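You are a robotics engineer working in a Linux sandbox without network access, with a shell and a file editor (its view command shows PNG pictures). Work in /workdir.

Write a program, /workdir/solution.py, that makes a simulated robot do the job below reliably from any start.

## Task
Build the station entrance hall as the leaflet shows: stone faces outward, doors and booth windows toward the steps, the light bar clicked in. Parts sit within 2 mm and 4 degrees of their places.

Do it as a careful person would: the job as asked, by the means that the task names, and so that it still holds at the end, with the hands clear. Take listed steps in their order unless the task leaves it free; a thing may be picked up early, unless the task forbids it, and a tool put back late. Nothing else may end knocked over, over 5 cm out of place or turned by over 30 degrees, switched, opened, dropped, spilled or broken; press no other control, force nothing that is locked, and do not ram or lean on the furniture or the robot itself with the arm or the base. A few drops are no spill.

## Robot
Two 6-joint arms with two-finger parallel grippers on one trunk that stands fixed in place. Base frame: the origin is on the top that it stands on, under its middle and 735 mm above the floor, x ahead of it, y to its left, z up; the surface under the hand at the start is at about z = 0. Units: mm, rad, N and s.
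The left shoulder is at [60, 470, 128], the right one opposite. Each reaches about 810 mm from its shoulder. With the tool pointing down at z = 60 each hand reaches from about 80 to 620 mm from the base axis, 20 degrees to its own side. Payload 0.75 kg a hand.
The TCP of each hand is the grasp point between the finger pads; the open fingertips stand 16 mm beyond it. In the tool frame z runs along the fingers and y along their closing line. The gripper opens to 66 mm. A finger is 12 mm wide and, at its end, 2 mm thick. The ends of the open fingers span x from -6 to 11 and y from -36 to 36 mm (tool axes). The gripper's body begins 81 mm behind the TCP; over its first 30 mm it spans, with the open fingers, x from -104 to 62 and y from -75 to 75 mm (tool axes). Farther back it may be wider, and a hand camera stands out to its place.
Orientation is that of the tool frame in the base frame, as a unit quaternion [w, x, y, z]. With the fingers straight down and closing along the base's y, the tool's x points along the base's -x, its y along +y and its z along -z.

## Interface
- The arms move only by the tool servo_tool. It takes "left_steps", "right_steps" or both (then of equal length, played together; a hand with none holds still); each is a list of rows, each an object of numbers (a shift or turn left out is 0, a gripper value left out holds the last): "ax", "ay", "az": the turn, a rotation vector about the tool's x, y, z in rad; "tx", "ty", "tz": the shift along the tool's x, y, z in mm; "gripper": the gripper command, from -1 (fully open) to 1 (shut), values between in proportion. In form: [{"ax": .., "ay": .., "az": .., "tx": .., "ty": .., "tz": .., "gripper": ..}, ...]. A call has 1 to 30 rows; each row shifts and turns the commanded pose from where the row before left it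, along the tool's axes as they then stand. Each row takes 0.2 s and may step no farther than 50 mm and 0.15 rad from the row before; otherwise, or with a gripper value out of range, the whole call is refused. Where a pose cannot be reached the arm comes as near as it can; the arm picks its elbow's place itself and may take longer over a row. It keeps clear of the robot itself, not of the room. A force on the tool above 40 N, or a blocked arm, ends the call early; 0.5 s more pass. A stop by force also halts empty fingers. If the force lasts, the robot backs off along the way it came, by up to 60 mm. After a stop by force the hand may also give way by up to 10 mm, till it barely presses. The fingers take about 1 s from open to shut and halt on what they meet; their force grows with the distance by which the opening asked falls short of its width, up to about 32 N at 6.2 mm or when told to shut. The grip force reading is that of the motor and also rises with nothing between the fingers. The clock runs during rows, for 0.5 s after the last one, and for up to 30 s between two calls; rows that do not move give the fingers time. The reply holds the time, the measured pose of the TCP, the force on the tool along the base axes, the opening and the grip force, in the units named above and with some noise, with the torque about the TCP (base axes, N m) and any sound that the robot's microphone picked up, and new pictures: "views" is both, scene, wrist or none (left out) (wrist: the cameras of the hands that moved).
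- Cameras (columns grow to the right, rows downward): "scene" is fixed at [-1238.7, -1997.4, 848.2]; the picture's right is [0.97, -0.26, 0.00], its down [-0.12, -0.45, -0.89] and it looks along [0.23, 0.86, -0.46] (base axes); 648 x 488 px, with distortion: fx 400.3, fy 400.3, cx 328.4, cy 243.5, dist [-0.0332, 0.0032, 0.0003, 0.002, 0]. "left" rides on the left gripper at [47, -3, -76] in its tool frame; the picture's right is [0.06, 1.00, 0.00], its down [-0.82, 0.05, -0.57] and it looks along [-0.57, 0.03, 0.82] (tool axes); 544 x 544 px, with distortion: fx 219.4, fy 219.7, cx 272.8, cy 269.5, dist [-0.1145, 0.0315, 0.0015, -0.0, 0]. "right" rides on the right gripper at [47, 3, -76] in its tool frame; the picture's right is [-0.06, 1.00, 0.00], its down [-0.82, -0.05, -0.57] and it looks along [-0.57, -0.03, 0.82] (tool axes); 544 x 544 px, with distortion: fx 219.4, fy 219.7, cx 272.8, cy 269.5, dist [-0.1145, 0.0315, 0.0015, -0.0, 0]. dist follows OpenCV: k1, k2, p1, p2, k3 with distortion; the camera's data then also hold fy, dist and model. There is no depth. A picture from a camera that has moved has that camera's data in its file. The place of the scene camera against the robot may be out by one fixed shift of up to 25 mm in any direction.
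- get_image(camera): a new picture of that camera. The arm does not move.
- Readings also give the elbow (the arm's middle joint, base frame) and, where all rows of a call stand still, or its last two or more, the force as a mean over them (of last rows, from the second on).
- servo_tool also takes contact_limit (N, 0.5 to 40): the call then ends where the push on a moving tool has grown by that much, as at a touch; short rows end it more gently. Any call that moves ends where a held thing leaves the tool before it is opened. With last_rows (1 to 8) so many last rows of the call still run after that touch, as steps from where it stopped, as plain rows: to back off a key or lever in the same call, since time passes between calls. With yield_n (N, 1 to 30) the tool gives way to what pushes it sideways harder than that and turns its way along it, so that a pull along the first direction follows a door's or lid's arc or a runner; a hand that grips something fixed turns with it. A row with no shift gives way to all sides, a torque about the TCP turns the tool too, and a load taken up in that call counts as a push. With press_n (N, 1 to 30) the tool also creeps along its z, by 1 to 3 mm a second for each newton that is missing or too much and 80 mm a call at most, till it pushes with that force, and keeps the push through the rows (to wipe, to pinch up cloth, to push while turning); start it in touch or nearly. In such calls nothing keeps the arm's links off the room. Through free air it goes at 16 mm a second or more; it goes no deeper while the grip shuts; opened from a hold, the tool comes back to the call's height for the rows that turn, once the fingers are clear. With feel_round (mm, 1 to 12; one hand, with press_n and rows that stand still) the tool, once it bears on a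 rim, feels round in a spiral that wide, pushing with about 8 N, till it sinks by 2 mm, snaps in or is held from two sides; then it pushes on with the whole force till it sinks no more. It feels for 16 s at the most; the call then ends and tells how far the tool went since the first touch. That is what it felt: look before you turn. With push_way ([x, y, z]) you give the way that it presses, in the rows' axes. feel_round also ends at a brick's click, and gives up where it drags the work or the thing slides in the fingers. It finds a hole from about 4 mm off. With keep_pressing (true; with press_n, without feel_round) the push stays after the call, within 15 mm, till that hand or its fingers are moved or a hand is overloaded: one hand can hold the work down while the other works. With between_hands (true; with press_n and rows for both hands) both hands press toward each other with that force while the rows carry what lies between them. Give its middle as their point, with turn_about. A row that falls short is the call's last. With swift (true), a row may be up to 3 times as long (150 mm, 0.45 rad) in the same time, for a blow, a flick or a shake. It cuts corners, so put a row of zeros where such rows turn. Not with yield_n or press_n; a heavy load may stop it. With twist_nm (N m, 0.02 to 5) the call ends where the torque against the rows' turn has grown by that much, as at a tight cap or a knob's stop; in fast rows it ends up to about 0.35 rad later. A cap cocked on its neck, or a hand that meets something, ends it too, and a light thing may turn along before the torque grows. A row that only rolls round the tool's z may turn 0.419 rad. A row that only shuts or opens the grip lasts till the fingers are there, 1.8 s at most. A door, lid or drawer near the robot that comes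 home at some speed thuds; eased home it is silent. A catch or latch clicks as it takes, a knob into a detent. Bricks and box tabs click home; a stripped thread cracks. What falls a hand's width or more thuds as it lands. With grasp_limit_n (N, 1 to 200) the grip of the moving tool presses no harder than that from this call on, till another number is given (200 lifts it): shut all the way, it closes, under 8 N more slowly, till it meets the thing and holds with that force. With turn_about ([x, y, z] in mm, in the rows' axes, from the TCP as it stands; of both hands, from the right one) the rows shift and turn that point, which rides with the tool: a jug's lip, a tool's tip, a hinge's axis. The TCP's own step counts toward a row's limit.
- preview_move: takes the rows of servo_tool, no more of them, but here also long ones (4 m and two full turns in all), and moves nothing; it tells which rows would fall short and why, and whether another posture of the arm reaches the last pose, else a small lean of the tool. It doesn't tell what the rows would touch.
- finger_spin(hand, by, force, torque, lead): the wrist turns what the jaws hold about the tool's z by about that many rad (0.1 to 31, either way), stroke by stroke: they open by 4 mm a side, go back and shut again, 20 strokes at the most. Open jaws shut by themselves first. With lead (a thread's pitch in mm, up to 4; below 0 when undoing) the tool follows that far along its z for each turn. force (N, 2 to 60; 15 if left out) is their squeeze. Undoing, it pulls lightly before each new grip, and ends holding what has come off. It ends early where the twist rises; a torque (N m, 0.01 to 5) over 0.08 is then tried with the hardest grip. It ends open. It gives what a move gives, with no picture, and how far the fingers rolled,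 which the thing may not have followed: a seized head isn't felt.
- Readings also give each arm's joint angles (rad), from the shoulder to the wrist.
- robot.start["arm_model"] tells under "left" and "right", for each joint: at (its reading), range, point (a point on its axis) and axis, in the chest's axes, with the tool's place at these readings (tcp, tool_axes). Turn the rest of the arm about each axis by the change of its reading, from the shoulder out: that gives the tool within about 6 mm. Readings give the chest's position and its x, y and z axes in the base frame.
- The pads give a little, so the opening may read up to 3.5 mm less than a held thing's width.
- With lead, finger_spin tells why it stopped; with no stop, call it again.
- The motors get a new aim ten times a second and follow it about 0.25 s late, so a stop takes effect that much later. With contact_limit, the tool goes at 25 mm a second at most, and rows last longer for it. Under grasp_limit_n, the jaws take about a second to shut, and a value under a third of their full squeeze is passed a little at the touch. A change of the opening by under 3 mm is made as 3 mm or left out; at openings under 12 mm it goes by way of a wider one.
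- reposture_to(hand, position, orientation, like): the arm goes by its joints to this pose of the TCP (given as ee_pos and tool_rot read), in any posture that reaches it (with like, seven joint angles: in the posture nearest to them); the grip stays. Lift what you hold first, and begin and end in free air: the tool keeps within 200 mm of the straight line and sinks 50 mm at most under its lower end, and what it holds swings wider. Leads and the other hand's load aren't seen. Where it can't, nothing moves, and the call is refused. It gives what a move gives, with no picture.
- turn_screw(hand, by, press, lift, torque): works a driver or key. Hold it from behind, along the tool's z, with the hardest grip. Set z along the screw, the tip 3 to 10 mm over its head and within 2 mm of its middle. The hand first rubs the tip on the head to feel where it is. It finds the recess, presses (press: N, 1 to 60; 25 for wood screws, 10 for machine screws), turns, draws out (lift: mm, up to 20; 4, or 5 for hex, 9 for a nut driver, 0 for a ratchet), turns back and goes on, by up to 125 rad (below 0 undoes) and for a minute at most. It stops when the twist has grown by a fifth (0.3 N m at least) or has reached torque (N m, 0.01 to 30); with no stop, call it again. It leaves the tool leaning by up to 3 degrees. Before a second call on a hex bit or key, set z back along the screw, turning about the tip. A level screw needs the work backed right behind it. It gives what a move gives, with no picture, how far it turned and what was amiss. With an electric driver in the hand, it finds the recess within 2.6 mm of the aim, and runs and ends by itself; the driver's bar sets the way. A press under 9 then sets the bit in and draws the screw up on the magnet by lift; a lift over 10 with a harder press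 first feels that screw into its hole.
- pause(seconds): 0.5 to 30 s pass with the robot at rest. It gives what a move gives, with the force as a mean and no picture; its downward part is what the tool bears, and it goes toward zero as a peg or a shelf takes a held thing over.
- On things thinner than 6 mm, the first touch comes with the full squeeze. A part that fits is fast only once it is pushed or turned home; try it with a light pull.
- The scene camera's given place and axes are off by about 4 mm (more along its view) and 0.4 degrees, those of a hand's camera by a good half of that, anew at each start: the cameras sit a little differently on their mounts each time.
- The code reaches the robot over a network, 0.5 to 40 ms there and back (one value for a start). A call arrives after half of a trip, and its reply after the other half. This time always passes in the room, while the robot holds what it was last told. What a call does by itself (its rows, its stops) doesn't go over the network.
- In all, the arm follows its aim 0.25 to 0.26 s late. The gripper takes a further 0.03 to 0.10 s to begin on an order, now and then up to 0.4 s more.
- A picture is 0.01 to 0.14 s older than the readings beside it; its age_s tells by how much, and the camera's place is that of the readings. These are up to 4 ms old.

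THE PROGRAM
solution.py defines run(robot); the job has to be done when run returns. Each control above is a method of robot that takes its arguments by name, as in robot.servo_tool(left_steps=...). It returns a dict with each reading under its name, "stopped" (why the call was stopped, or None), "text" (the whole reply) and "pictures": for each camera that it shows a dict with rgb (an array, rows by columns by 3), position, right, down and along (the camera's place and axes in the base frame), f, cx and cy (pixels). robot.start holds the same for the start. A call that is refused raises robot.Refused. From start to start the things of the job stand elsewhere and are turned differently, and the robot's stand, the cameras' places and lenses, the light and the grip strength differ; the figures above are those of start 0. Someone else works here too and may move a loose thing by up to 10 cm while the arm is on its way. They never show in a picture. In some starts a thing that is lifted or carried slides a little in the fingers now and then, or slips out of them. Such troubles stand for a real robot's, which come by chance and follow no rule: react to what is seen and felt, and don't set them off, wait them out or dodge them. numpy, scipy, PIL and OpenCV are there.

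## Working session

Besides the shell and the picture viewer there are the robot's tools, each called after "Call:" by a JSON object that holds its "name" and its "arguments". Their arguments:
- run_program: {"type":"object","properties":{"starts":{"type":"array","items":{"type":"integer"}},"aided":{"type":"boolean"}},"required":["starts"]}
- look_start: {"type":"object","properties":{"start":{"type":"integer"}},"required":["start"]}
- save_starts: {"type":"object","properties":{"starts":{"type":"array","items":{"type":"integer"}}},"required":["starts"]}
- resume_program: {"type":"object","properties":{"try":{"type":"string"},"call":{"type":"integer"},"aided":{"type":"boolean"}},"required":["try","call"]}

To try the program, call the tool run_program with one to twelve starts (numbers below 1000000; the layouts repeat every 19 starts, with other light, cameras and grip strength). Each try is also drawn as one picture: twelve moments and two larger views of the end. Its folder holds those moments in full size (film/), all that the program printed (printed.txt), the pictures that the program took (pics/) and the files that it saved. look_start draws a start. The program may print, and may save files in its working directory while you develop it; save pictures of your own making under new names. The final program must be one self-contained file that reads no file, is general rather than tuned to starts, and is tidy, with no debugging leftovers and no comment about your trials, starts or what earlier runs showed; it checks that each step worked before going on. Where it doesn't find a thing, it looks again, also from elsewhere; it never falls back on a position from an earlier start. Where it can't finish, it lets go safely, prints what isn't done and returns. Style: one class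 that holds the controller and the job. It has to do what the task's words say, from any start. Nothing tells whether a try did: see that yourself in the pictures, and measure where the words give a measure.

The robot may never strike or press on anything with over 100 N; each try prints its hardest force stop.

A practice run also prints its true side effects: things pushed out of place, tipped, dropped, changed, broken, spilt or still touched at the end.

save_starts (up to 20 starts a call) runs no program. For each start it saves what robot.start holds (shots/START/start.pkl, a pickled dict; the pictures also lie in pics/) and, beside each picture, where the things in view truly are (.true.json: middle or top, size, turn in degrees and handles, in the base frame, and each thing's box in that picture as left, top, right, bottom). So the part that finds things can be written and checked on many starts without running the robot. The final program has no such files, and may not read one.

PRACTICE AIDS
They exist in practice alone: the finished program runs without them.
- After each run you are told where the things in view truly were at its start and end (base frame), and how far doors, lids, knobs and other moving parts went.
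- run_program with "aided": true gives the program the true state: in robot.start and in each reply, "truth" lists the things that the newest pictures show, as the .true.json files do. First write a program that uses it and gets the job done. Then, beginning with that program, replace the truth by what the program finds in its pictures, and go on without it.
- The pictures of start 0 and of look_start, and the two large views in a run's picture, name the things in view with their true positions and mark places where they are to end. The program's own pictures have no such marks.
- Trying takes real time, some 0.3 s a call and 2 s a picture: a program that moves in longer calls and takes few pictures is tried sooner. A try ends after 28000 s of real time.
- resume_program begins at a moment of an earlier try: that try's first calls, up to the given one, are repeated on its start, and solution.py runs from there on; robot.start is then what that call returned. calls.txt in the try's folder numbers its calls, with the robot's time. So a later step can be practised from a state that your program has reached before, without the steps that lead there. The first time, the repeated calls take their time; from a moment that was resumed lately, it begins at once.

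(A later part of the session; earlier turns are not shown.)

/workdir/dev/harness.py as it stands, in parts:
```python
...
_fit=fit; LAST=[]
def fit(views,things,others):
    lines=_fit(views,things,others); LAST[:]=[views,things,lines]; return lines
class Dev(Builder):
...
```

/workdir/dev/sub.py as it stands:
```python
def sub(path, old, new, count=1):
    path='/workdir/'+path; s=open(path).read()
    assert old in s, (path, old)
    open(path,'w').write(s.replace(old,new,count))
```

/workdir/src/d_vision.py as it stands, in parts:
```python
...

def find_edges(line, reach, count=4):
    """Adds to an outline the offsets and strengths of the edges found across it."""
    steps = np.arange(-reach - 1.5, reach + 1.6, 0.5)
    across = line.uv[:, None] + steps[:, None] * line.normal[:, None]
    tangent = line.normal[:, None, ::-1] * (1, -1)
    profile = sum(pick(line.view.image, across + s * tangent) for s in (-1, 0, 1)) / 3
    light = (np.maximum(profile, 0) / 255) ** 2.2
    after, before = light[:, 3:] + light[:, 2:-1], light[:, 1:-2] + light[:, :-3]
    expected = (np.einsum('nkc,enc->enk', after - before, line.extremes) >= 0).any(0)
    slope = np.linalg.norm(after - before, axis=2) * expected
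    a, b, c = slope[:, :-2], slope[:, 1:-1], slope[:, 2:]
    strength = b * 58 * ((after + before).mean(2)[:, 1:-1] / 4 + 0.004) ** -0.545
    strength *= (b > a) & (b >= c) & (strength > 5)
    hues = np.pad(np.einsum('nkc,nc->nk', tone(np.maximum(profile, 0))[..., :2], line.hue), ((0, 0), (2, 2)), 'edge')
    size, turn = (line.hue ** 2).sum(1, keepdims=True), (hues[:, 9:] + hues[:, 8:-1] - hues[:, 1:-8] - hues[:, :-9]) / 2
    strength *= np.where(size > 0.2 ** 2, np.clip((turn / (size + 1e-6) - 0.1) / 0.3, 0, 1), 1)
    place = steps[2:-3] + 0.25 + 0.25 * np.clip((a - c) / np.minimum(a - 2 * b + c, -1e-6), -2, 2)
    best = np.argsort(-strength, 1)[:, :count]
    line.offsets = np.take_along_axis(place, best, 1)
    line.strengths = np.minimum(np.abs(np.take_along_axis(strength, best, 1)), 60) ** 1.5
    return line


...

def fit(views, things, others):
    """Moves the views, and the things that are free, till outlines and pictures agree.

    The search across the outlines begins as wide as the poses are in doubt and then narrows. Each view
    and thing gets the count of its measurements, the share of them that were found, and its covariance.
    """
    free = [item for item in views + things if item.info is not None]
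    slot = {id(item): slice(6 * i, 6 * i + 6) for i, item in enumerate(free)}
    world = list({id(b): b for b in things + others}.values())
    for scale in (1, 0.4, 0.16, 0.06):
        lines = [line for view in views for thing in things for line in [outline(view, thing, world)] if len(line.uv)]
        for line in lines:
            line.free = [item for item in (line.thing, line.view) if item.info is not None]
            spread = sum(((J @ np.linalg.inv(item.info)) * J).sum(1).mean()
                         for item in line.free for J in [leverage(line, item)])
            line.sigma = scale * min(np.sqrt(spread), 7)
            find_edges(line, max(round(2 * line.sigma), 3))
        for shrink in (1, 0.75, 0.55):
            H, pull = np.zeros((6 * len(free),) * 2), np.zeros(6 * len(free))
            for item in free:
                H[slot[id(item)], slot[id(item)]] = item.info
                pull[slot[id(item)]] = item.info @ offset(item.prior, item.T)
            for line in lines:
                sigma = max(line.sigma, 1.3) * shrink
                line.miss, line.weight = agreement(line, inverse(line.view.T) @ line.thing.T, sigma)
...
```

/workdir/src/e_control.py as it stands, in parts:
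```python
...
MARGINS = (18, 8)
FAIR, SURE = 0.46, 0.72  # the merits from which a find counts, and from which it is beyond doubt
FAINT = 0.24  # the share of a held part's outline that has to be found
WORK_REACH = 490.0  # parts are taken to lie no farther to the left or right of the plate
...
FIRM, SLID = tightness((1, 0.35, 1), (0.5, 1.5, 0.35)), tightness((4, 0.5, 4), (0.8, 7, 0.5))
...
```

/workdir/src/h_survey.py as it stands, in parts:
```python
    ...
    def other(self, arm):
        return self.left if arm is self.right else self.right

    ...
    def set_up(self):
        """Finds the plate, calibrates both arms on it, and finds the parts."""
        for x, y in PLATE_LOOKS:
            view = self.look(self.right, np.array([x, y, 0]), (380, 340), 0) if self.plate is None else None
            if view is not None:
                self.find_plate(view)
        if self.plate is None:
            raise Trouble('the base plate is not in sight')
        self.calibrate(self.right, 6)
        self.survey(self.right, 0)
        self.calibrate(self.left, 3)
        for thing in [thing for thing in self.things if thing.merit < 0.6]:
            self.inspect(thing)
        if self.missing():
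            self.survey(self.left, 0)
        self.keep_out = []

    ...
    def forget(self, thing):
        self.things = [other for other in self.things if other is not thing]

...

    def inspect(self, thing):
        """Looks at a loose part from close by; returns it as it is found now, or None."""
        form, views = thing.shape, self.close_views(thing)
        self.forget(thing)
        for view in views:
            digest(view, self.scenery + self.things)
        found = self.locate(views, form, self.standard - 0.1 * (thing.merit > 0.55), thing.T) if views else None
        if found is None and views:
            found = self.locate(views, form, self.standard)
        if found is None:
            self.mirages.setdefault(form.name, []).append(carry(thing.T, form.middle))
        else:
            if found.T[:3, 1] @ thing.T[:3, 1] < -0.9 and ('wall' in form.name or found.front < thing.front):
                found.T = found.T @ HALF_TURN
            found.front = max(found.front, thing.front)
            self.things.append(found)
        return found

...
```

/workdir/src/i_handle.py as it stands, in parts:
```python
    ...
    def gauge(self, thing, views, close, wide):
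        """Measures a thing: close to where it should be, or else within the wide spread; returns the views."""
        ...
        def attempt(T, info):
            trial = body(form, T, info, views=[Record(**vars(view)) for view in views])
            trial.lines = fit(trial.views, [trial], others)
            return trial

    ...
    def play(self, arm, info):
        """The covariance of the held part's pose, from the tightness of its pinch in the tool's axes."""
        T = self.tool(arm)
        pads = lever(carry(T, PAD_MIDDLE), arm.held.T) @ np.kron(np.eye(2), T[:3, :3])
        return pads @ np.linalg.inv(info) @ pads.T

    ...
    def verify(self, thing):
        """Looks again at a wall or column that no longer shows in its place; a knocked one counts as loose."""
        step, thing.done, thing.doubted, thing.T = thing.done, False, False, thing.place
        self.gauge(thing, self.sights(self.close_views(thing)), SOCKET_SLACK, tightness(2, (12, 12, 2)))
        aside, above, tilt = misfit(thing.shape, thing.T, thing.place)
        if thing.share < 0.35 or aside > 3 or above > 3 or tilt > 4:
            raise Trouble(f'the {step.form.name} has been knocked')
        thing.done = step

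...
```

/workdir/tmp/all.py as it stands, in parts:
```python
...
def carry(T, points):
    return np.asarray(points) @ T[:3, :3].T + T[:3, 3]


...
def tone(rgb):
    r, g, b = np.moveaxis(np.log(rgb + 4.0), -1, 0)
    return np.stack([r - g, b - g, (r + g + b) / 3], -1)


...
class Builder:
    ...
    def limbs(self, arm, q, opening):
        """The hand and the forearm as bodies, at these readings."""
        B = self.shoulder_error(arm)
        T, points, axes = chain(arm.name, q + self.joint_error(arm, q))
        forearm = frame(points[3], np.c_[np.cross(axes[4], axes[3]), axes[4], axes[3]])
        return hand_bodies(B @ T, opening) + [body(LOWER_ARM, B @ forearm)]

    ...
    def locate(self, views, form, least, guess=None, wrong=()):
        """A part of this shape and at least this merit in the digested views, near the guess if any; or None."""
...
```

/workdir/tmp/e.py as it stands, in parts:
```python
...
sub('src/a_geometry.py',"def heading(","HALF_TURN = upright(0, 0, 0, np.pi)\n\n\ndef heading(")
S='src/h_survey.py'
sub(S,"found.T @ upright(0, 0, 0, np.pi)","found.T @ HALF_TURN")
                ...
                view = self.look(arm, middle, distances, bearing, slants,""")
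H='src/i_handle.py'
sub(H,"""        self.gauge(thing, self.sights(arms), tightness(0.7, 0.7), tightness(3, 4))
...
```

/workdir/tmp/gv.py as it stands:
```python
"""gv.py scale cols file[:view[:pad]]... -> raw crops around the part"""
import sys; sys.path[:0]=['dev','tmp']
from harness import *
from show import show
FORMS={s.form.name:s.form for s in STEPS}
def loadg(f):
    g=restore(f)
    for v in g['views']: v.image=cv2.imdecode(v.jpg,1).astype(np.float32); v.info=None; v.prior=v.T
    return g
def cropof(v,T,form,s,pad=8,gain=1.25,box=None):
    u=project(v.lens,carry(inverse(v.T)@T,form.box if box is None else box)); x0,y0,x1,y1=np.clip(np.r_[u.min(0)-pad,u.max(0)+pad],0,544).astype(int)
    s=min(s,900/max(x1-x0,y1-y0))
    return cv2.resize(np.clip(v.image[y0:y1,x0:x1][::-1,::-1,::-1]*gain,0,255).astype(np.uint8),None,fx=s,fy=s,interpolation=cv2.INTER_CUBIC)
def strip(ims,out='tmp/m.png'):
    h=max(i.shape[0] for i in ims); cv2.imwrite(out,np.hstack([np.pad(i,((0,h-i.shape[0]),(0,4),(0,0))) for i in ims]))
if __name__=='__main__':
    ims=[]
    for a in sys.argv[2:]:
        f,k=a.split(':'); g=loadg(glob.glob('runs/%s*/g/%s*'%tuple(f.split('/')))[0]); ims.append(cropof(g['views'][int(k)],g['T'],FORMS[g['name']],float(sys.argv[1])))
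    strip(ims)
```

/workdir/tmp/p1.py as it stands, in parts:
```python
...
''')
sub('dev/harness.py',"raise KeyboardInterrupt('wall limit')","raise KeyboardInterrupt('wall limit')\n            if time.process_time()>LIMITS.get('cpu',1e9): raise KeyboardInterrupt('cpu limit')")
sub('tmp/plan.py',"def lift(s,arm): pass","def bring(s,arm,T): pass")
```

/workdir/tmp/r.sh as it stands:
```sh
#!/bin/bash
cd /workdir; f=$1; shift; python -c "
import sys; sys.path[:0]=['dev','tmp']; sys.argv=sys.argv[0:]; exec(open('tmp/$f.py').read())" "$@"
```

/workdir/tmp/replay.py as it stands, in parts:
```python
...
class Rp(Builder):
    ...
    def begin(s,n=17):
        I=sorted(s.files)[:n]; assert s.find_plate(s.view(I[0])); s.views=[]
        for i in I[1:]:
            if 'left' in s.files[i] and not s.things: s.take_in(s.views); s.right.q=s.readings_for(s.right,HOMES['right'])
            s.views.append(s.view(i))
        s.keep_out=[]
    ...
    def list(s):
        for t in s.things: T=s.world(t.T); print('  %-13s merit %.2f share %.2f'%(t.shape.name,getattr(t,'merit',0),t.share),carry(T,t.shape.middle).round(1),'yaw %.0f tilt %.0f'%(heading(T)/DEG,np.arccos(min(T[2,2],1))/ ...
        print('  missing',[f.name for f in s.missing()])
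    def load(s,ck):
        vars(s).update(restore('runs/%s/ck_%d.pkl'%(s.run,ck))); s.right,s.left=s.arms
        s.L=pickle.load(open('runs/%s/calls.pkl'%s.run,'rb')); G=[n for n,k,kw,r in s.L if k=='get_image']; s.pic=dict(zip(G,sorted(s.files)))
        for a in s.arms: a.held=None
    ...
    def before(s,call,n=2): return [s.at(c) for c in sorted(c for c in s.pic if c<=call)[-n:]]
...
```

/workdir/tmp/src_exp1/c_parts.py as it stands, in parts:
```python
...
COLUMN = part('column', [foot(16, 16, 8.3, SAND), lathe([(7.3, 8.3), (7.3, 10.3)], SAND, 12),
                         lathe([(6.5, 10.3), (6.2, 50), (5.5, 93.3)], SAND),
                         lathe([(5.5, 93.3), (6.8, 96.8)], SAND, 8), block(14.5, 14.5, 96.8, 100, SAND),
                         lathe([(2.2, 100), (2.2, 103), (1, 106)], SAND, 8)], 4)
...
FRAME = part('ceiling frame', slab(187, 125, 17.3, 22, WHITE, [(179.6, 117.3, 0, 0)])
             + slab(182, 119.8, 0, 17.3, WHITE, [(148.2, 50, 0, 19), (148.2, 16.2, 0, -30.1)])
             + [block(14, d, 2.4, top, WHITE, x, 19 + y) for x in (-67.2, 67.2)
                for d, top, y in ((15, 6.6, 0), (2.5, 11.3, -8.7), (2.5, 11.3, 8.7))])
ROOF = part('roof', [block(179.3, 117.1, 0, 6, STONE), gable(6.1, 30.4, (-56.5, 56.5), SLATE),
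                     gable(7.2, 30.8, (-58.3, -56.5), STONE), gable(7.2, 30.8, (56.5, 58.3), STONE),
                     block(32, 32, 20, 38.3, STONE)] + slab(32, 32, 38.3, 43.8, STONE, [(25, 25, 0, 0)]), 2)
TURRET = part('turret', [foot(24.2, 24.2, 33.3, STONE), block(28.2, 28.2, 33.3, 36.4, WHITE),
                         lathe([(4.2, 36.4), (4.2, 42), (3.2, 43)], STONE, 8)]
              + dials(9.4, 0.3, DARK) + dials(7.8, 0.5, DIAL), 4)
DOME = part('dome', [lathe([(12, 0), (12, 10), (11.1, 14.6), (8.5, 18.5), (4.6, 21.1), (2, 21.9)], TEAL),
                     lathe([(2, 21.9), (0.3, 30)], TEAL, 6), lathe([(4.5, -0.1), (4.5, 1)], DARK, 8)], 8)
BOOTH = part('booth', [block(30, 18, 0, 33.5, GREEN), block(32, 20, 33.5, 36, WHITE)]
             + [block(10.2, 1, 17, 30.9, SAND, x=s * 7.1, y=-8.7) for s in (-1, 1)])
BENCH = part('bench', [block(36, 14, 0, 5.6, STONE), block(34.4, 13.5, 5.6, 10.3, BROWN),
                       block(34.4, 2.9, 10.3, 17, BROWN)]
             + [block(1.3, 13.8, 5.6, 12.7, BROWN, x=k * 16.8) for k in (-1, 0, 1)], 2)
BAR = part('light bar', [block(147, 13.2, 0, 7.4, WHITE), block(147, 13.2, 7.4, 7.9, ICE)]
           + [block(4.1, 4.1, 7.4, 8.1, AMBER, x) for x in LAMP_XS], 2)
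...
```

```bash
cd /workdir && cp -r src tmp/src_c16 && python - <<'E'
import sys; sys.path.insert(0,'dev')
from sub import sub
# 1. hue check only for gauge
sub('src/d_vision.py','''def find_edges(line, reach, count=4):
    """Adds to an outline the offsets and strengths of the edges found across it."""''','''def find_edges(line, reach, by_hue, count=4):
    """Adds to an outline the offsets and strengths of the edges found across it; by_hue, only those that fit in hue."""''')
sub('src/d_vision.py','''    hues = np.pad(np.einsum('nkc,nc->nk', tone(np.maximum(profile, 0))[..., :2], line.hue), ((0, 0), (2, 2)), 'edge')
    size, turn = (line.hue ** 2).sum(1, keepdims=True), (hues[:, 9:] + hues[:, 8:-1] - hues[:, 1:-8] - hues[:, :-9]) / 2
    strength *= np.where(size > 0.2 ** 2, np.clip((turn / (size + 1e-6) - 0.1) / 0.3, 0, 1), 1)
''','''    if by_hue:
        hues = np.einsum('nkc,nc->nk', tone(np.maximum(profile, 0))[..., :2], line.hue)
        hues, size = np.pad(hues, ((0, 0), (2, 2)), 'edge'), (line.hue ** 2).sum(1, keepdims=True)
        turn = (hues[:, 9:] + hues[:, 8:-1] - hues[:, 1:-8] - hues[:, :-9]) / 2
        strength *= np.where(size > 0.2 ** 2, np.clip((turn / (size + 1e-6) - 0.1) / 0.3, 0, 1), 1)
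''')
sub('src/d_vision.py','def fit(views, things, others):','def fit(views, things, others, by_hue=False):')
sub('src/d_vision.py','find_edges(line, max(round(2 * line.sigma), 3))','find_edges(line, max(round(2 * line.sigma), 3), by_hue)')
sub('src/i_handle.py','trial.lines = fit(trial.views, [trial], others)','trial.lines = fit(trial.views, [trial], others, by_hue=True)')
sub('dev/harness.py','''def fit(views,things,others):
    lines=_fit(views,things,others);''','''def fit(views,things,others,by_hue=False):
    lines=_fit(views,things,others,by_hue);''')
sub('src/i_handle.py','if thing.share < 0.35 or aside','if thing.share < 0.3 or aside')
sub('src/e_control.py','FAINT = 0.24 ','FAINT = 0.18 ')
# 2. rivals
sub('src/e_control.py',"FAIR, SURE = 0.46, 0.72  # the merits from which a find counts, and from which it is beyond doubt","FAIR, GOOD, SURE = 0.46, 0.6, 0.72  # the merits from which a find counts, is trusted, and is beyond doubt")
sub('src/h_survey.py','if thing.merit < 0.6]:\n            self.inspect(thing)','if thing.merit < GOOD]:\n            if any(thing is other for other in self.things):\n                self.inspect(thing)')
sub('src/h_survey.py','''    def inspect(self, thing):''','''    def oust(self, views, thing):
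        """Takes in another small part in the place of a doubtful find, if it explains the views clearly better."""
        doubtful = [other for other in self.things if not other.done and other.merit < GOOD]
        for form in (BOOTH, TURRET, DOME, BENCH):
            rivals = [other for other in doubtful if other.shape is form]
            missing = any(form is other for other in self.missing())
            better = (missing or rivals) and form is not thing.shape and self.locate(views, form, thing.merit + 0.1, thing.T)
            if better:
                if not missing:
                    self.forget(min(rivals, key=lambda other: other.merit))
                self.things.append(better)
                return True
        return False

    def inspect(self, thing):''')
sub('src/h_survey.py','''        if found is None:
            self.mirages.setdefault(form.name, []).append(carry(thing.T, form.middle))
''','''        if found is not None and found.merit < GOOD and max(form.high) < 45 and self.oust(views, found):
            thing, found = found, None
        if found is None:
            self.mirages.setdefault(form.name, []).append(carry(thing.T, form.middle))
''')
E
grep -n "high\b" src/c_parts.py | head; python - <<'E'
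import sys; sys.path.insert(0,'/workdir/dev')
from harness import *
for f in (BOOTH,TURRET,DOME,BENCH,BAR,COLUMN,ROOF,FRAME): print(f.name,f.high)
E
ls runs/047_start112/pics | sed -n 1,50p | tr '\n' ' '
```

```text
44:    size = s.high - s.low
booth [16. 10. 36.]
turret [14.1 14.1 43. ]
dome [11.77 11.77 30.  ]
bench [18.  7. 17.]
light bar [73.5  6.6  8.1]
column [  8.   8. 106.]
roof [89.65 58.55 43.8 ]
ceiling frame [93.5 62.5 22. ]
000_left.json 000_left.png 000_right.json 000_right.png 000_scene.json 000_scene.png 006_right.json 006_right.png 012_right.json 012_right.png 015_right.json 015_right.png 019_right.json 019_right.png 022_right.json 022_right.png 026_right.json 026_right.png 029_right.json 029_right.png 033_right.json 033_right.png 036_right.json 036_right.png 040_right.json 040_right.png 043_right.json 043_right.png 047_right.json 047_right.png 050_right.json 050_right.png 054_right.json 054_right.png 061_left.json 061_left.png 064_left.json 064_left.png 068_left.json 068_left.png 072_left.json 072_left.png 075_left.json 075_left.png 081_right.json 081_right.png 085_right.json 085_right.png 091_left.json 091_left.png 
```

```bash
cd /workdir && cat > tmp/q8.py <<'E'
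from replay import *
import time
b=Rp('047_start112'); b.begin(17); b.list()
b.L=pickle.load(open('runs/%s/calls.pkl'%b.run,'rb')); G=[n for n,k,kw,r in b.L if k=='get_image']; b.pic=dict(zip(G,sorted(b.files)))
print([c for c in sorted(b.pic) if 90<c<135])
V=b.before(99); b.close_views=lambda t:V
t=[t for t in b.things if t.shape is TURRET][0]; t0=time.time(); print(b.inspect(t) is None,time.time()-t0); b.list()
E
bash tmp/r.sh q8
```

```text
  roof          merit 0.89 share 0.78 [ 456.2 -532.8   29.2] yaw 155 tilt 0
  window wall   merit 0.71 share 0.72 [404.3  35.2  59.7] yaw -90 tilt 0
  ceiling frame merit 0.95 share 0.77 [ 274.7 -435.5   20.3] yaw -90 tilt 0
  side wall     merit 0.81 share 0.78 [294.2 -14.4  60. ] yaw -90 tilt 0
  side wall     merit 0.63 share 0.00 [294.1  85.7  59.5] yaw -89 tilt 0
  light bar     merit 0.88 share 0.84 [ 458.7 -200.1   12.9] yaw 90 tilt 0
  column        merit 0.70 share 0.65 [234.2 -24.1  62.9] yaw -91 tilt 0
  column        merit 0.72 share 0.50 [234.2  16.   63.4] yaw -90 tilt 0
  column        merit 0.71 share 0.00 [234.2  56.1  63.4] yaw -89 tilt 0
  column        merit 0.75 share 0.58 [234.3 -64.   62.3] yaw -90 tilt 0
  column        merit 0.62 share 0.00 [234.1  96.1  63.5] yaw -88 tilt 0
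  column        merit 0.57 share 0.00 [234.1 136.2  62.7] yaw -89 tilt 0
  door wall     merit 0.76 share 0.78 [349.5  35.5  59.6] yaw -90 tilt 0
  turret        merit 0.46 share 0.00 [446.   37.1  30.9] yaw -131 tilt 0
  bench         merit 0.54 share 0.49 [ 101.6 -359.2    8. ] yaw 153 tilt 0
  bench         merit 0.64 share 0.68 [109.4 -96.7  10. ] yaw 179 tilt 0
  dome          merit 0.58 share 0.65 [ 230.3 -314.1   23.8] yaw -93 tilt 0
  missing ['booth']
[91, 96, 99, 102, 106, 109, 112, 115, 118, 123, 126, 129, 132]
True 2.474792957305908
  roof          merit 0.89 share 0.78 [ 456.2 -532.8   29.2] yaw 155 tilt 0
  window wall   merit 0.71 share 0.72 [404.3  35.2  59.7] yaw -90 tilt 0
  ceiling frame merit 0.95 share 0.77 [ 274.7 -435.5   20.3] yaw -90 tilt 0
  side wall     merit 0.81 share 0.78 [294.2 -14.4  60. ] yaw -90 tilt 0
  side wall     merit 0.63 share 0.00 [294.1  85.7  59.5] yaw -89 tilt 0
  light bar     merit 0.88 share 0.84 [ 458.7 -200.1   12.9] yaw 90 tilt 0
  column        merit 0.70 share 0.65 [234.2 -24.1  62.9] yaw -91 tilt 0
  column        merit 0.72 share 0.50 [234.2  16.   63.4] yaw -90 tilt 0
  column        merit 0.71 share 0.00 [234.2  56.1  63.4] yaw -89 tilt 0
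  column        merit 0.75 share 0.58 [234.3 -64.   62.3] yaw -90 tilt 0
  column        merit 0.62 share 0.00 [234.1  96.1  63.5] yaw -88 tilt 0
  column        merit 0.57 share 0.00 [234.1 136.2  62.7] yaw -89 tilt 0
  door wall     merit 0.76 share 0.78 [349.5  35.5  59.6] yaw -90 tilt 0
  bench         merit 0.54 share 0.49 [ 101.6 -359.2    8. ] yaw 153 tilt 0
  bench         merit 0.64 share 0.68 [109.4 -96.7  10. ] yaw 179 tilt 0
  dome          merit 0.58 share 0.65 [ 230.3 -314.1   23.8] yaw -93 tilt 0
  booth         merit 0.82 share 0.71 [448.1  41.3  27.9] yaw -39 tilt 0
  missing ['turret']
```

```bash
cd /workdir && awk 'length>120{print FILENAME": "FNR": "length": "$0}' src/*.py; grep -n "environ" src/*.py; cat solution.py
```

```text
src/e_control.py: 139: 123:         screens = self.limbs(arm, q, arm.opening) + self.limbs(other, other.q if beside is None else beside, other.opening)
src/h_survey.py: 131: 125:             better = (missing or rivals) and form is not thing.shape and self.locate(views, form, thing.merit + 0.1, thing.T)
src/i_handle.py: 256: 121:             eye = self.gauge(thing, views, *(np.linalg.inv(self.play(arm, info) + camera) for info in (FIRM, SLID)))[0].T
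import sys; sys.path.insert(0,'/workdir/dev')
from harness import *
def job(b):
    LIMITS.update(wall=7000,troubles=12,total=10,cpu=1400); b.build()
def run(robot): main(robot,job)
```

```bash
cd /workdir && cp solution.py tmp/stub.py && python - <<'E'
import sys; sys.path.insert(0,'dev')
from sub import sub
sub('src/e_control.py','''        screens = self.limbs(arm, q, arm.opening) + self.limbs(other, other.q if beside is None else beside, other.opening)
''','''        beside = other.q if beside is None else beside
        screens = self.limbs(arm, q, arm.opening) + self.limbs(other, beside, other.opening)
''')
sub('src/h_survey.py','''            better = (missing or rivals) and form is not thing.shape and self.locate(views, form, thing.merit + 0.1, thing.T)
            if better:
''','''            wanted = form is not thing.shape and (missing or rivals)
            better = self.locate(views, form, thing.merit + 0.1, thing.T) if wanted else None
            if better is not None:
''')
sub('src/i_handle.py','''            eye = self.gauge(thing, views, *(np.linalg.inv(self.play(arm, info) + camera) for info in (FIRM, SLID)))[0].T
''','''            firm, slid = (np.linalg.inv(self.play(arm, info) + camera) for info in (FIRM, SLID))
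            eye = self.gauge(thing, views, firm, slid)[0].T
''')
E
awk 'length>120{print FILENAME": "FNR": "length": "$0}' src/*.py; bash tmp/r.sh q8 | tail -3; python dev/build.py && python -m py_compile solution.py && wc solution.py && cp solution.py tmp/solution_048.py && cp tmp/stub.py solution.py; cat tmp/sum.py
```

```text
  dome          merit 0.58 share 0.65 [ 230.3 -314.1   23.8] yaw -93 tilt 0
  booth         merit 0.82 share 0.71 [448.1  41.3  27.9] yaw -39 tilt 0
  missing ['turret']
  2091  14620 110139 solution.py
"""sum.py RUN: one line per step"""
import sys,re,glob
for f in sorted(glob.glob('runs/%s*/log.txt'%sys.argv[1])):
    T=open(f).read(); parts=re.split(r'(?m)^(?=#\d+ \S+ \S+ === step)',T); print('==',f.split('/')[1],re.findall(r'(?m)^.*(?:END.*|set up.*)$',T))
    out=[]
    for p in parts:
        m=re.match(r'#(\d+) \S+ \S+ === step (\d+) (.*)',p)
        if not m: continue
        pecks=len(re.findall(r'bring to [0-9.]+ ->.*\n(?=.*bring to (?:1\.[58]|2\.8|3\.[14]|8\.1|[7-9]\.\d|14\.3) )',p)); g=re.findall(r'gauge n \d+\S* .*?\*([0-9.]+)/\S+?\(([0-9.]+)\)',p)
        out.append('%s:%s#%s t%d g%d s%.2f m%.0f'%(m[2],m[3].split()[0][:4],m[1],p.count('taken'),len(g),min([float(a) for a,_ in g]+[1]),max([float(b) for _,b in g]+[0]))+' BAD'*('BAD' in p)
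          +''.join('\n      !'+x[:130] for x in re.findall(r'(?m)(?:Trying again: |Setback: |Not done: |STOP/NOTE|REFUSED|^\w*(?:Error|Interrupt|Trouble))(.*)',p)))
    print(' | '.join(out))
```

Call:
{"name": "run_program", "arguments": {"starts": [112,120,121,122,123,124,125,126,127,128], "aided": true}}

```text
start 112: the program ran to its end; ended at 1881 s after 1524 calls; force stops 0; side effects: none; picture: runs/048_start112/film.png
truly, at the start (base frame, mm): window wall middle [405.0, 35.0, 59.0], turned -90.0 degrees; door wall middle [350.0, 35.0, 59.0], turned -90.0 degrees; short side wall middle [295.0, 85.0, 59.0], turned -90.0 degrees; double bench middle [111.0, -97.0, 9.0], turned 179.0 degrees; short side wall middle [295.0, -15.0, 59.0], turned -90.0 degrees; column middle [235.0, 135.0, 62.0], turned -90.0 degrees; column middle [235.0, 95.0, 62.0], turned -90.0 degrees; column middle [235.0, 55.0, 62.0], turned -90.0 degrees; column middle [235.0, 15.0, 62.0], turned -90.0 degrees; column middle [235.0, -25.0, 62.0], turned -90.0 degrees; column middle [235.0, -65.0, 62.0], turned -90.0 degrees; ceiling frame middle [275.0, -435.0, 20.0], turned -90.0 degrees; gabled roof middle [456.0, -531.0, 31.0], turned 155.0 degrees; clock turret middle [366.0, 173.0, 31.0], turned 158.0 degrees; light bar middle [458.0, -200.0, 13.0], turned -90.0 degrees; stepped podium middle [343.0, -200.0, 15.0], turned -90.0 degrees
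truly, at the end (base frame, mm): window wall middle [403.0, -200.0, 66.0], turned 90.0 degrees; door wall middle [338.0, -200.0, 66.0], turned -90.0 degrees; short side wall middle [370.0, -279.0, 66.0], turned 0.0 degrees; short side wall middle [371.0, -119.0, 66.0], turned -180.0 degrees; column middle [304.0, -280.0, 69.0], turned -180.0 degrees; column middle [304.0, -120.0, 69.0], turned 90.0 degrees; column middle [304.0, -152.0, 69.0], turned -90.0 degrees; column middle [304.0, -184.0, 69.0], turned -90.0 degrees; column middle [304.0, -216.0, 69.0], turned -90.0 degrees; column middle [304.0, -248.0, 69.0], turned -90.0 degrees; ceiling frame middle [353.0, -200.0, 127.0], turned -90.0 degrees; gabled roof middle [353.0, -199.0, 155.0], turned -90.0 degrees; clock turret middle [353.0, -199.0, 193.0], turned -180.0 degrees; dome middle [353.0, -199.0, 223.0], turned 20.0 degrees; stepped podium middle [343.0, -200.0, 15.0], turned -90.0 degrees; green project board middle [450.0, -200.0, 8.0], turned -90.0 degrees

start 120: the program ran to its end; ended at 1577 s after 1023 calls; force stops 0; side effects: none; picture: runs/048_start120/film.png
truly, at the start (base frame, mm): window wall middle [405.0, 35.0, 59.0], turned -90.0 degrees; door wall middle [350.0, 35.0, 59.0], turned -90.0 degrees; short side wall middle [295.0, 85.0, 59.0], turned -90.0 degrees; double bench middle [192.0, -39.0, 18.0], turned -38.0 degrees; short side wall middle [295.0, -15.0, 59.0], turned -90.0 degrees; double bench middle [128.0, -246.0, 9.0], turned 111.0 degrees; ticket booth middle [132.0, -129.0, 18.0], turned -55.0 degrees; column middle [235.0, 135.0, 62.0], turned -90.0 degrees; column middle [235.0, 95.0, 62.0], turned -90.0 degrees; column middle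 [235.0, 55.0, 62.0], turned -90.0 degrees; column middle [235.0, 15.0, 62.0], turned -90.0 degrees; column middle [235.0, -25.0, 62.0], turned -90.0 degrees; column middle [235.0, -65.0, 62.0], turned -90.0 degrees; ceiling frame middle [275.0, -435.0, 20.0], turned -90.0 degrees; gabled roof middle [414.0, -446.0, 31.0], turned -90.0 degrees; clock turret middle [454.0, 111.0, 31.0], turned 90.0 degrees
truly, at the end (base frame, mm): window wall middle [402.0, -200.0, 66.0], turned 90.0 degrees; door wall middle [338.0, -200.0, 66.0], turned -90.0 degrees; short side wall middle [370.0, -280.0, 66.0], turned 0.0 degrees; short side wall middle [370.0, -120.0, 66.0], turned 180.0 degrees; column middle [303.0, -120.0, 69.0], turned 90.0 degrees; column middle [303.0, -152.0, 69.0], turned 90.0 degrees; column middle [303.0, -184.0, 69.0], turned -90.0 degrees; column middle [303.0, -216.0, 69.0], turned -90.0 degrees; column middle [303.0, -248.0, 69.0], turned -90.0 degrees; column middle [303.0, -280.0, 69.0], turned 180.0 degrees; ceiling frame middle [352.0, -200.0, 127.0], turned -90.0 degrees; gabled roof middle [352.0, -200.0, 155.0], turned 90.0 degrees; clock turret middle [353.0, -200.0, 193.0], turned 180.0 degrees; dome middle [353.0, -200.0, 223.0], turned 121.0 degrees; stepped podium middle [343.0, -200.0, 15.0], turned -90.0 degrees; green project board middle [450.0, -200.0, 8.0], turned -90.0 degrees

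start 121: the program ran to its end; ended at 1652 s after 1068 calls; force stops 0; side effects: none; picture: runs/048_start121/film.png
truly, at the start (base frame, mm): window wall middle [405.0, 35.0, 59.0], turned -90.0 degrees; door wall middle [350.0, 35.0, 59.0], turned -90.0 degrees; short side wall middle [295.0, 85.0, 59.0], turned -90.0 degrees; double bench middle [194.0, 69.0, 18.0], turned 83.0 degrees; short side wall middle [295.0, -15.0, 59.0], turned -90.0 degrees; double bench middle [110.0, -233.0, 9.0], turned 25.0 degrees; ticket booth middle [194.0, -198.0, 27.0], turned -55.0 degrees; column middle [235.0, 135.0, 62.0], turned -90.0 degrees; column middle [235.0, 95.0, 62.0], turned -90.0 degrees; column middle [235.0, 55.0, 62.0], turned -90.0 degrees; column middle [235.0, 15.0, 62.0], turned -90.0 degrees; column middle [235.0, -25.0, 62.0], turned -90.0 degrees; column middle [235.0, -65.0, 62.0], turned -90.0 degrees; ceiling frame middle [270.0, -517.0, 20.0], turned -88.0 degrees; gabled roof middle [430.0, -450.0, 31.0], turned -90.0 degrees; clock turret middle [475.0, -82.0, 31.0], turned -90.0 degrees
truly, at the end (base frame, mm): window wall middle [401.0, -201.0, 66.0], turned 90.0 degrees; door wall middle [337.0, -201.0, 66.0], turned -90.0 degrees; short side wall middle [369.0, -281.0, 66.0], turned 0.0 degrees; short side wall middle [369.0, -121.0, 66.0], turned 180.0 degrees; column middle [303.0, -121.0, 69.0], turned 90.0 degrees; column middle [303.0, -153.0, 69.0], turned 90.0 degrees; column middle [303.0, -185.0, 69.0], turned 90.0 degrees; column middle [303.0, -217.0, 69.0], turned -90.0 degrees; column middle [303.0, -249.0, 69.0], turned -90.0 degrees; column middle [303.0, -281.0, 69.0], turned 180.0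 degrees; ceiling frame middle [352.0, -201.0, 127.0], turned -90.0 degrees; gabled roof middle [352.0, -202.0, 155.0], turned 90.0 degrees; clock turret middle [352.0, -202.0, 193.0], turned 0.0 degrees; dome middle [352.0, -202.0, 223.0], turned -67.0 degrees; stepped podium middle [342.0, -201.0, 15.0], turned -90.0 degrees; green project board middle [450.0, -200.0, 8.0], turned -90.0 degrees

start 122: the program ran to its end; ended at 1622 s after 1069 calls; force stops 0; side effects: none; picture: runs/048_start122/film.png
truly, at the start (base frame, mm): window wall middle [405.0, 35.0, 59.0], turned -90.0 degrees; door wall middle [350.0, 35.0, 59.0], turned -90.0 degrees; short side wall middle [295.0, 85.0, 59.0], turned -90.0 degrees; double bench middle [164.0, -172.0, 7.0], turned 115.0 degrees; short side wall middle [295.0, -15.0, 59.0], turned -90.0 degrees; double bench middle [138.0, -361.0, 9.0], turned -14.0 degrees; ticket booth middle [107.0, -132.0, 18.0], turned 67.0 degrees; column middle [235.0, 135.0, 62.0], turned -90.0 degrees; column middle [235.0, 95.0, 62.0], turned -90.0 degrees; column middle [235.0, 55.0, 62.0], turned -90.0 degrees; column middle [235.0, 15.0, 62.0], turned -90.0 degrees; column middle [235.0, -25.0, 62.0], turned -90.0 degrees; column middle [235.0, -65.0, 62.0], turned -90.0 degrees; ceiling frame middle [275.0, -435.0, 20.0], turned -90.0 degrees; gabled roof middle [430.0, -450.0, 31.0], turned -90.0 degrees; clock turret middle [165.0, 16.0, 13.0], turned 11.0 degrees
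truly, at the end (base frame, mm): window wall middle [402.0, -201.0, 66.0], turned 89.0 degrees; door wall middle [338.0, -200.0, 66.0], turned -90.0 degrees; short side wall middle [369.0, -281.0, 66.0], turned 0.0 degrees; short side wall middle [371.0, -120.0, 66.0], turned 179.0 degrees; column middle [305.0, -120.0, 69.0], turned 90.0 degrees; column middle [304.0, -152.0, 69.0], turned 90.0 degrees; column middle [304.0, -184.0, 69.0], turned 90.0 degrees; column middle [304.0, -216.0, 69.0], turned -90.0 degrees; column middle [303.0, -248.0, 69.0], turned -90.0 degrees; column middle [303.0, -280.0, 69.0], turned 180.0 degrees; ceiling frame middle [352.0, -201.0, 127.0], turned -91.0 degrees; gabled roof middle [352.0, -201.0, 155.0], turned 89.0 degrees; clock turret middle [352.0, -201.0, 193.0], turned 179.0 degrees; dome middle [352.0, -201.0, 223.0], turned -77.0 degrees; stepped podium middle [343.0, -200.0, 15.0], turned -90.0 degrees; green project board middle [450.0, -200.0, 8.0], turned -90.0 degrees

start 123: the program ran to its end; ended at 1513 s after 1018 calls; force stops 0; side effects: none; picture: runs/048_start123/film.png
truly, at the start (base frame, mm): window wall middle [405.0, 35.0, 59.0], turned -90.0 degrees; door wall middle [350.0, 35.0, 59.0], turned -90.0 degrees; short side wall middle [295.0, 85.0, 59.0], turned -90.0 degrees; double bench middle [196.0, 52.0, 18.0], turned 21.0 degrees; short side wall middle [295.0, -15.0, 59.0], turned -90.0 degrees; ticket booth middle [159.0, -10.0, 16.0], turned -165.0 degrees; column middle [235.0, 135.0, 62.0], turned -90.0 degrees; column middle [235.0, 95.0, 62.0], turned -90.0 degrees; column middle [235.0, 55.0, 62.0], turned -90.0 degrees; column middle [235.0, 15.0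, 62.0], turned -90.0 degrees; column middle [235.0, -25.0, 62.0], turned -90.0 degrees; column middle [235.0, -65.0, 62.0], turned -90.0 degrees; ceiling frame middle [275.0, -435.0, 20.0], turned -90.0 degrees; gabled roof middle [457.0, -493.0, 31.0], turned 2.0 degrees; clock turret middle [467.0, -29.0, 31.0], turned -60.0 degrees; light bar middle [184.0, -148.0, 12.0], turned 13.0 degrees
truly, at the end (base frame, mm): window wall middle [402.0, -200.0, 66.0], turned 90.0 degrees; door wall middle [338.0, -201.0, 66.0], turned -90.0 degrees; short side wall middle [370.0, -281.0, 66.0], turned 0.0 degrees; short side wall middle [370.0, -121.0, 66.0], turned 180.0 degrees; column middle [303.0, -120.0, 69.0], turned 90.0 degrees; column middle [303.0, -152.0, 69.0], turned 90.0 degrees; column middle [303.0, -184.0, 69.0], turned -90.0 degrees; column middle [303.0, -216.0, 69.0], turned -90.0 degrees; column middle [304.0, -248.0, 69.0], turned -90.0 degrees; column middle [304.0, -280.0, 69.0], turned 180.0 degrees; ceiling frame middle [352.0, -200.0, 127.0], turned -90.0 degrees; gabled roof middle [352.0, -200.0, 155.0], turned -90.0 degrees; clock turret middle [352.0, -200.0, 193.0], turned 0.0 degrees; dome middle [352.0, -200.0, 223.0], turned -69.0 degrees; stepped podium middle [343.0, -200.0, 15.0], turned -90.0 degrees; green project board middle [450.0, -200.0, 8.0], turned -90.0 degrees

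start 124: the program ran to its end; ended at 1531 s after 1007 calls; force stops 0; side effects: none; picture: runs/048_start124/film.png
truly, at the start (base frame, mm): window wall middle [405.0, 35.0, 59.0], turned -90.0 degrees; door wall middle [350.0, 35.0, 59.0], turned -90.0 degrees; short side wall middle [295.0, 85.0, 59.0], turned -90.0 degrees; double bench middle [151.0, -40.0, 9.0], turned 2.0 degrees; short side wall middle [295.0, -15.0, 59.0], turned -90.0 degrees; double bench middle [115.0, -336.0, 9.0], turned -47.0 degrees; ticket booth middle [117.0, 28.0, 18.0], turned -178.0 degrees; column middle [235.0, 135.0, 62.0], turned -90.0 degrees; column middle [235.0, 95.0, 62.0], turned -90.0 degrees; column middle [235.0, 55.0, 62.0], turned -90.0 degrees; column middle [235.0, 15.0, 62.0], turned -90.0 degrees; column middle [235.0, -25.0, 62.0], turned -90.0 degrees; column middle [235.0, -65.0, 62.0], turned -90.0 degrees; ceiling frame middle [275.0, -435.0, 20.0], turned -90.0 degrees; gabled roof middle [430.0, -450.0, 31.0], turned -90.0 degrees; clock turret middle [474.0, -186.0, 31.0], turned -12.0 degrees
truly, at the end (base frame, mm): window wall middle [403.0, -200.0, 66.0], turned 90.0 degrees; door wall middle [338.0, -200.0, 66.0], turned -90.0 degrees; short side wall middle [370.0, -280.0, 66.0], turned 0.0 degrees; short side wall middle [370.0, -120.0, 66.0], turned 180.0 degrees; column middle [304.0, -120.0, 69.0], turned 90.0 degrees; column middle [304.0, -152.0, 69.0], turned 90.0 degrees; column middle [304.0, -184.0, 69.0], turned 90.0 degrees; column middle [304.0, -216.0, 69.0], turned -90.0 degrees; column middle [303.0, -248.0, 69.0], turned -90.0 degrees; column middle [303.0, -280.0, 69.0], turned 180.0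 degrees; ceiling frame middle [352.0, -200.0, 127.0], turned -90.0 degrees; gabled roof middle [352.0, -200.0, 155.0], turned -90.0 degrees; clock turret middle [352.0, -199.0, 193.0], turned 0.0 degrees; dome middle [352.0, -199.0, 223.0], turned -22.0 degrees; stepped podium middle [343.0, -200.0, 15.0], turned -90.0 degrees; green project board middle [450.0, -200.0, 8.0], turned -90.0 degrees

start 125: the program ran to its end; ended at 1601 s after 1032 calls; force stops 0; side effects: none; picture: runs/048_start125/film.png
truly, at the start (base frame, mm): window wall middle [405.0, 35.0, 59.0], turned -90.0 degrees; door wall middle [350.0, 35.0, 59.0], turned -90.0 degrees; short side wall middle [295.0, 85.0, 59.0], turned -90.0 degrees; short side wall middle [295.0, -15.0, 59.0], turned -90.0 degrees; ticket booth middle [150.0, -131.0, 18.0], turned 122.0 degrees; column middle [235.0, 135.0, 62.0], turned -90.0 degrees; column middle [235.0, 95.0, 62.0], turned -90.0 degrees; column middle [235.0, 55.0, 62.0], turned -90.0 degrees; column middle [235.0, 15.0, 62.0], turned -90.0 degrees; column middle [235.0, -25.0, 62.0], turned -90.0 degrees; column middle [235.0, -65.0, 62.0], turned -90.0 degrees; ceiling frame middle [275.0, -435.0, 20.0], turned -90.0 degrees; gabled roof middle [430.0, -450.0, 31.0], turned -90.0 degrees; clock turret middle [475.0, -50.0, 31.0], turned 176.0 degrees; dome middle [449.0, -331.0, 24.0], turned 57.0 degrees; light bar middle [458.0, -200.0, 13.0], turned -90.0 degrees
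truly, at the end (base frame, mm): window wall middle [402.0, -200.0, 66.0], turned 90.0 degrees; door wall middle [338.0, -201.0, 66.0], turned -90.0 degrees; short side wall middle [370.0, -281.0, 66.0], turned 0.0 degrees; short side wall middle [370.0, -120.0, 66.0], turned -180.0 degrees; column middle [304.0, -281.0, 69.0], turned -180.0 degrees; column middle [303.0, -120.0, 69.0], turned 90.0 degrees; column middle [304.0, -153.0, 69.0], turned 90.0 degrees; column middle [304.0, -185.0, 69.0], turned -90.0 degrees; column middle [304.0, -217.0, 69.0], turned -90.0 degrees; column middle [304.0, -249.0, 69.0], turned -90.0 degrees; ceiling frame middle [352.0, -201.0, 127.0], turned -90.0 degrees; gabled roof middle [352.0, -201.0, 155.0], turned 90.0 degrees; clock turret middle [353.0, -201.0, 193.0], turned -180.0 degrees; dome middle [353.0, -201.0, 223.0], turned -132.0 degrees; stepped podium middle [343.0, -201.0, 15.0], turned -90.0 degrees; green project board middle [450.0, -200.0, 8.0], turned -90.0 degrees

start 126: the program ran to its end; ended at 1820 s after 1126 calls; force stops 2, the hardest at 53 N; side effects: none; picture: runs/048_start126/film.png
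truly, at the start (base frame, mm): window wall middle [405.0, 35.0, 59.0], turned -90.0 degrees; door wall middle [350.0, 35.0, 59.0], turned -90.0 degrees; short side wall middle [295.0, 85.0, 59.0], turned -90.0 degrees; double bench middle [283.0, 176.0, 18.0], turned 7.0 degrees; short side wall middle [295.0, -15.0, 59.0], turned -90.0 degrees; double bench middle [418.0, -356.0, 18.0], turned -171.0 degrees; ticket booth middle [199.0, -63.0, 27.0], turned -76.0 degrees; column middle [235.0, 135.0, 62.0], turned -90.0 degrees; column middle [235.0, 95.0, 62.0], turned -90.0 degrees; column middle [235.0, 55.0, 62.0], turned -90.0 degrees; column middle [235.0, 15.0, 62.0], turned -90.0 degrees; column middle [235.0, -25.0, 62.0], turned -90.0 degrees; column middle [235.0, -65.0, 62.0], turned -90.0 degrees; ceiling frame middle [275.0, -435.0, 20.0], turned -90.0 degrees; gabled roof middle [477.0, -533.0, 31.0], turned 160.0 degrees; clock turret middle [397.0, 160.0, 31.0], turned 3.0 degrees
truly, at the end (base frame, mm): window wall middle [401.0, -200.0, 66.0], turned 90.0 degrees; door wall middle [337.0, -200.0, 66.0], turned -90.0 degrees; short side wall middle [369.0, -280.0, 66.0], turned 0.0 degrees; short side wall middle [369.0, -120.0, 66.0], turned 180.0 degrees; ticket booth middle [381.0, -200.0, 34.0], turned -90.0 degrees; column middle [303.0, -120.0, 69.0], turned 90.0 degrees; column middle [303.0, -152.0, 69.0], turned -90.0 degrees; column middle [304.0, -184.0, 69.0], turned -90.0 degrees; column middle [303.0, -216.0, 69.0], turned -90.0 degrees; column middle [303.0, -248.0, 69.0], turned -90.0 degrees; column middle [303.0, -280.0, 69.0], turned 180.0 degrees; ceiling frame middle [184.0, -260.0, 32.0], turned -88.0 degrees; gabled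 roof middle [477.0, -533.0, 31.0], turned 160.0 degrees; clock turret middle [397.0, 160.0, 31.0], turned 3.0 degrees; dome middle [140.0, -300.0, 15.0], turned 114.0 degrees; light bar middle [202.0, -260.0, 27.0], turned -88.0 degrees
KeyboardInterrupt: too many setbacks

start 127: the program ran to its end; ended at 1557 s after 1640 calls; force stops 0; side effects: none; picture: runs/048_start127/film.png
truly, at the start (base frame, mm): window wall middle [405.0, -65.0, 59.0], turned -90.0 degrees; door wall middle [350.0, -65.0, 59.0], turned -90.0 degrees; short side wall middle [295.0, -15.0, 59.0], turned -90.0 degrees; double bench middle [153.0, -215.0, 9.0], turned 120.0 degrees; short side wall middle [295.0, -115.0, 59.0], turned -90.0 degrees; double bench middle [178.0, -330.0, 14.0], turned 50.0 degrees; ticket booth middle [161.0, -280.0, 18.0], turned -56.0 degrees; column middle [235.0, 35.0, 62.0], turned -90.0 degrees; column middle [235.0, -5.0, 62.0], turned -90.0 degrees; column middle [235.0, -45.0, 62.0], turned -90.0 degrees; column middle [235.0, -85.0, 62.0], turned -90.0 degrees; column middle [235.0, -125.0, 62.0], turned -90.0 degrees; column middle [235.0, -165.0, 62.0], turned -90.0 degrees; ceiling frame middle [275.0, -535.0, 20.0], turned -90.0 degrees; gabled roof middle [430.0, -550.0, 31.0], turned -90.0 degrees; dome middle [475.0, -412.0, 24.0], turned -90.0 degrees
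truly, at the end (base frame, mm): window wall middle [402.0, -300.0, 66.0], turned 90.0 degrees; door wall middle [337.0, -300.0, 66.0], turned -90.0 degrees; short side wall middle [370.0, -380.0, 66.0], turned 0.0 degrees; short side wall middle [369.0, -220.0, 66.0], turned 180.0 degrees; column middle [303.0, -219.0, 69.0], turned -180.0 degrees; column middle [303.0, -251.0, 69.0], turned -90.0 degrees; column middle [303.0, -284.0, 69.0], turned -90.0 degrees; column middle [304.0, -315.0, 69.0], turned -90.0 degrees; column middle [303.0, -348.0, 69.0], turned -90.0 degrees; column middle [303.0, -380.0, 69.0], turned -180.0 degrees; ceiling frame middle [352.0, -300.0, 127.0], turned -90.0 degrees; gabled roof middle [353.0, -300.0, 155.0], turned -90.0 degrees; clock turret middle [353.0, -300.0, 193.0], turned 0.0 degrees; dome middle [353.0, -300.0, 223.0], turned 13.0 degrees; stepped podium middle [343.0, -300.0, 15.0], turned -90.0 degrees; green project board middle [450.0, -300.0, 8.0], turned -90.0 degrees

start 128: the program ran to its end; ended at 1659 s after 1068 calls; force stops 0; side effects: none; picture: runs/048_start128/film.png
truly, at the start (base frame, mm): window wall middle [405.0, -65.0, 59.0], turned -90.0 degrees; door wall middle [350.0, -65.0, 59.0], turned -90.0 degrees; short side wall middle [295.0, -15.0, 59.0], turned -90.0 degrees; double bench middle [102.0, 34.0, 9.0], turned -33.0 degrees; short side wall middle [295.0, -115.0, 59.0], turned -90.0 degrees; double bench middle [385.0, -430.0, 18.0], turned -19.0 degrees; ticket booth middle [162.0, -306.0, 18.0], turned -129.0 degrees; column middle [235.0, 35.0, 62.0], turned -90.0 degrees; column middle [235.0, -5.0, 62.0], turned -90.0 degrees; column middle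 [235.0, -45.0, 62.0], turned -90.0 degrees; column middle [235.0, -85.0, 62.0], turned -90.0 degrees; column middle [235.0, -125.0, 62.0], turned -90.0 degrees; column middle [235.0, -165.0, 62.0], turned -90.0 degrees; ceiling frame middle [275.0, -535.0, 20.0], turned -90.0 degrees; gabled roof middle [428.0, -578.0, 31.0], turned 94.0 degrees; clock turret middle [322.0, 106.0, 13.0], turned 81.0 degrees
truly, at the end (base frame, mm): window wall middle [402.0, -300.0, 66.0], turned 90.0 degrees; door wall middle [337.0, -300.0, 66.0], turned -90.0 degrees; short side wall middle [369.0, -380.0, 66.0], turned 0.0 degrees; short side wall middle [370.0, -220.0, 66.0], turned 180.0 degrees; column middle [303.0, -220.0, 69.0], turned 0.0 degrees; column middle [303.0, -252.0, 69.0], turned -90.0 degrees; column middle [303.0, -284.0, 69.0], turned -90.0 degrees; column middle [303.0, -316.0, 69.0], turned -90.0 degrees; column middle [303.0, -348.0, 69.0], turned -90.0 degrees; column middle [303.0, -380.0, 69.0], turned 180.0 degrees; ceiling frame middle [352.0, -300.0, 127.0], turned -90.0 degrees; gabled roof middle [351.0, -299.0, 155.0], turned 90.0 degrees; clock turret middle [351.0, -299.0, 193.0], turned -180.0 degrees; dome middle [351.0, -299.0, 223.0], turned 76.0 degrees; stepped podium middle [343.0, -300.0, 15.0], turned -90.0 degrees; green project board middle [450.0, -300.0, 8.0], turned -90.0 degrees
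```

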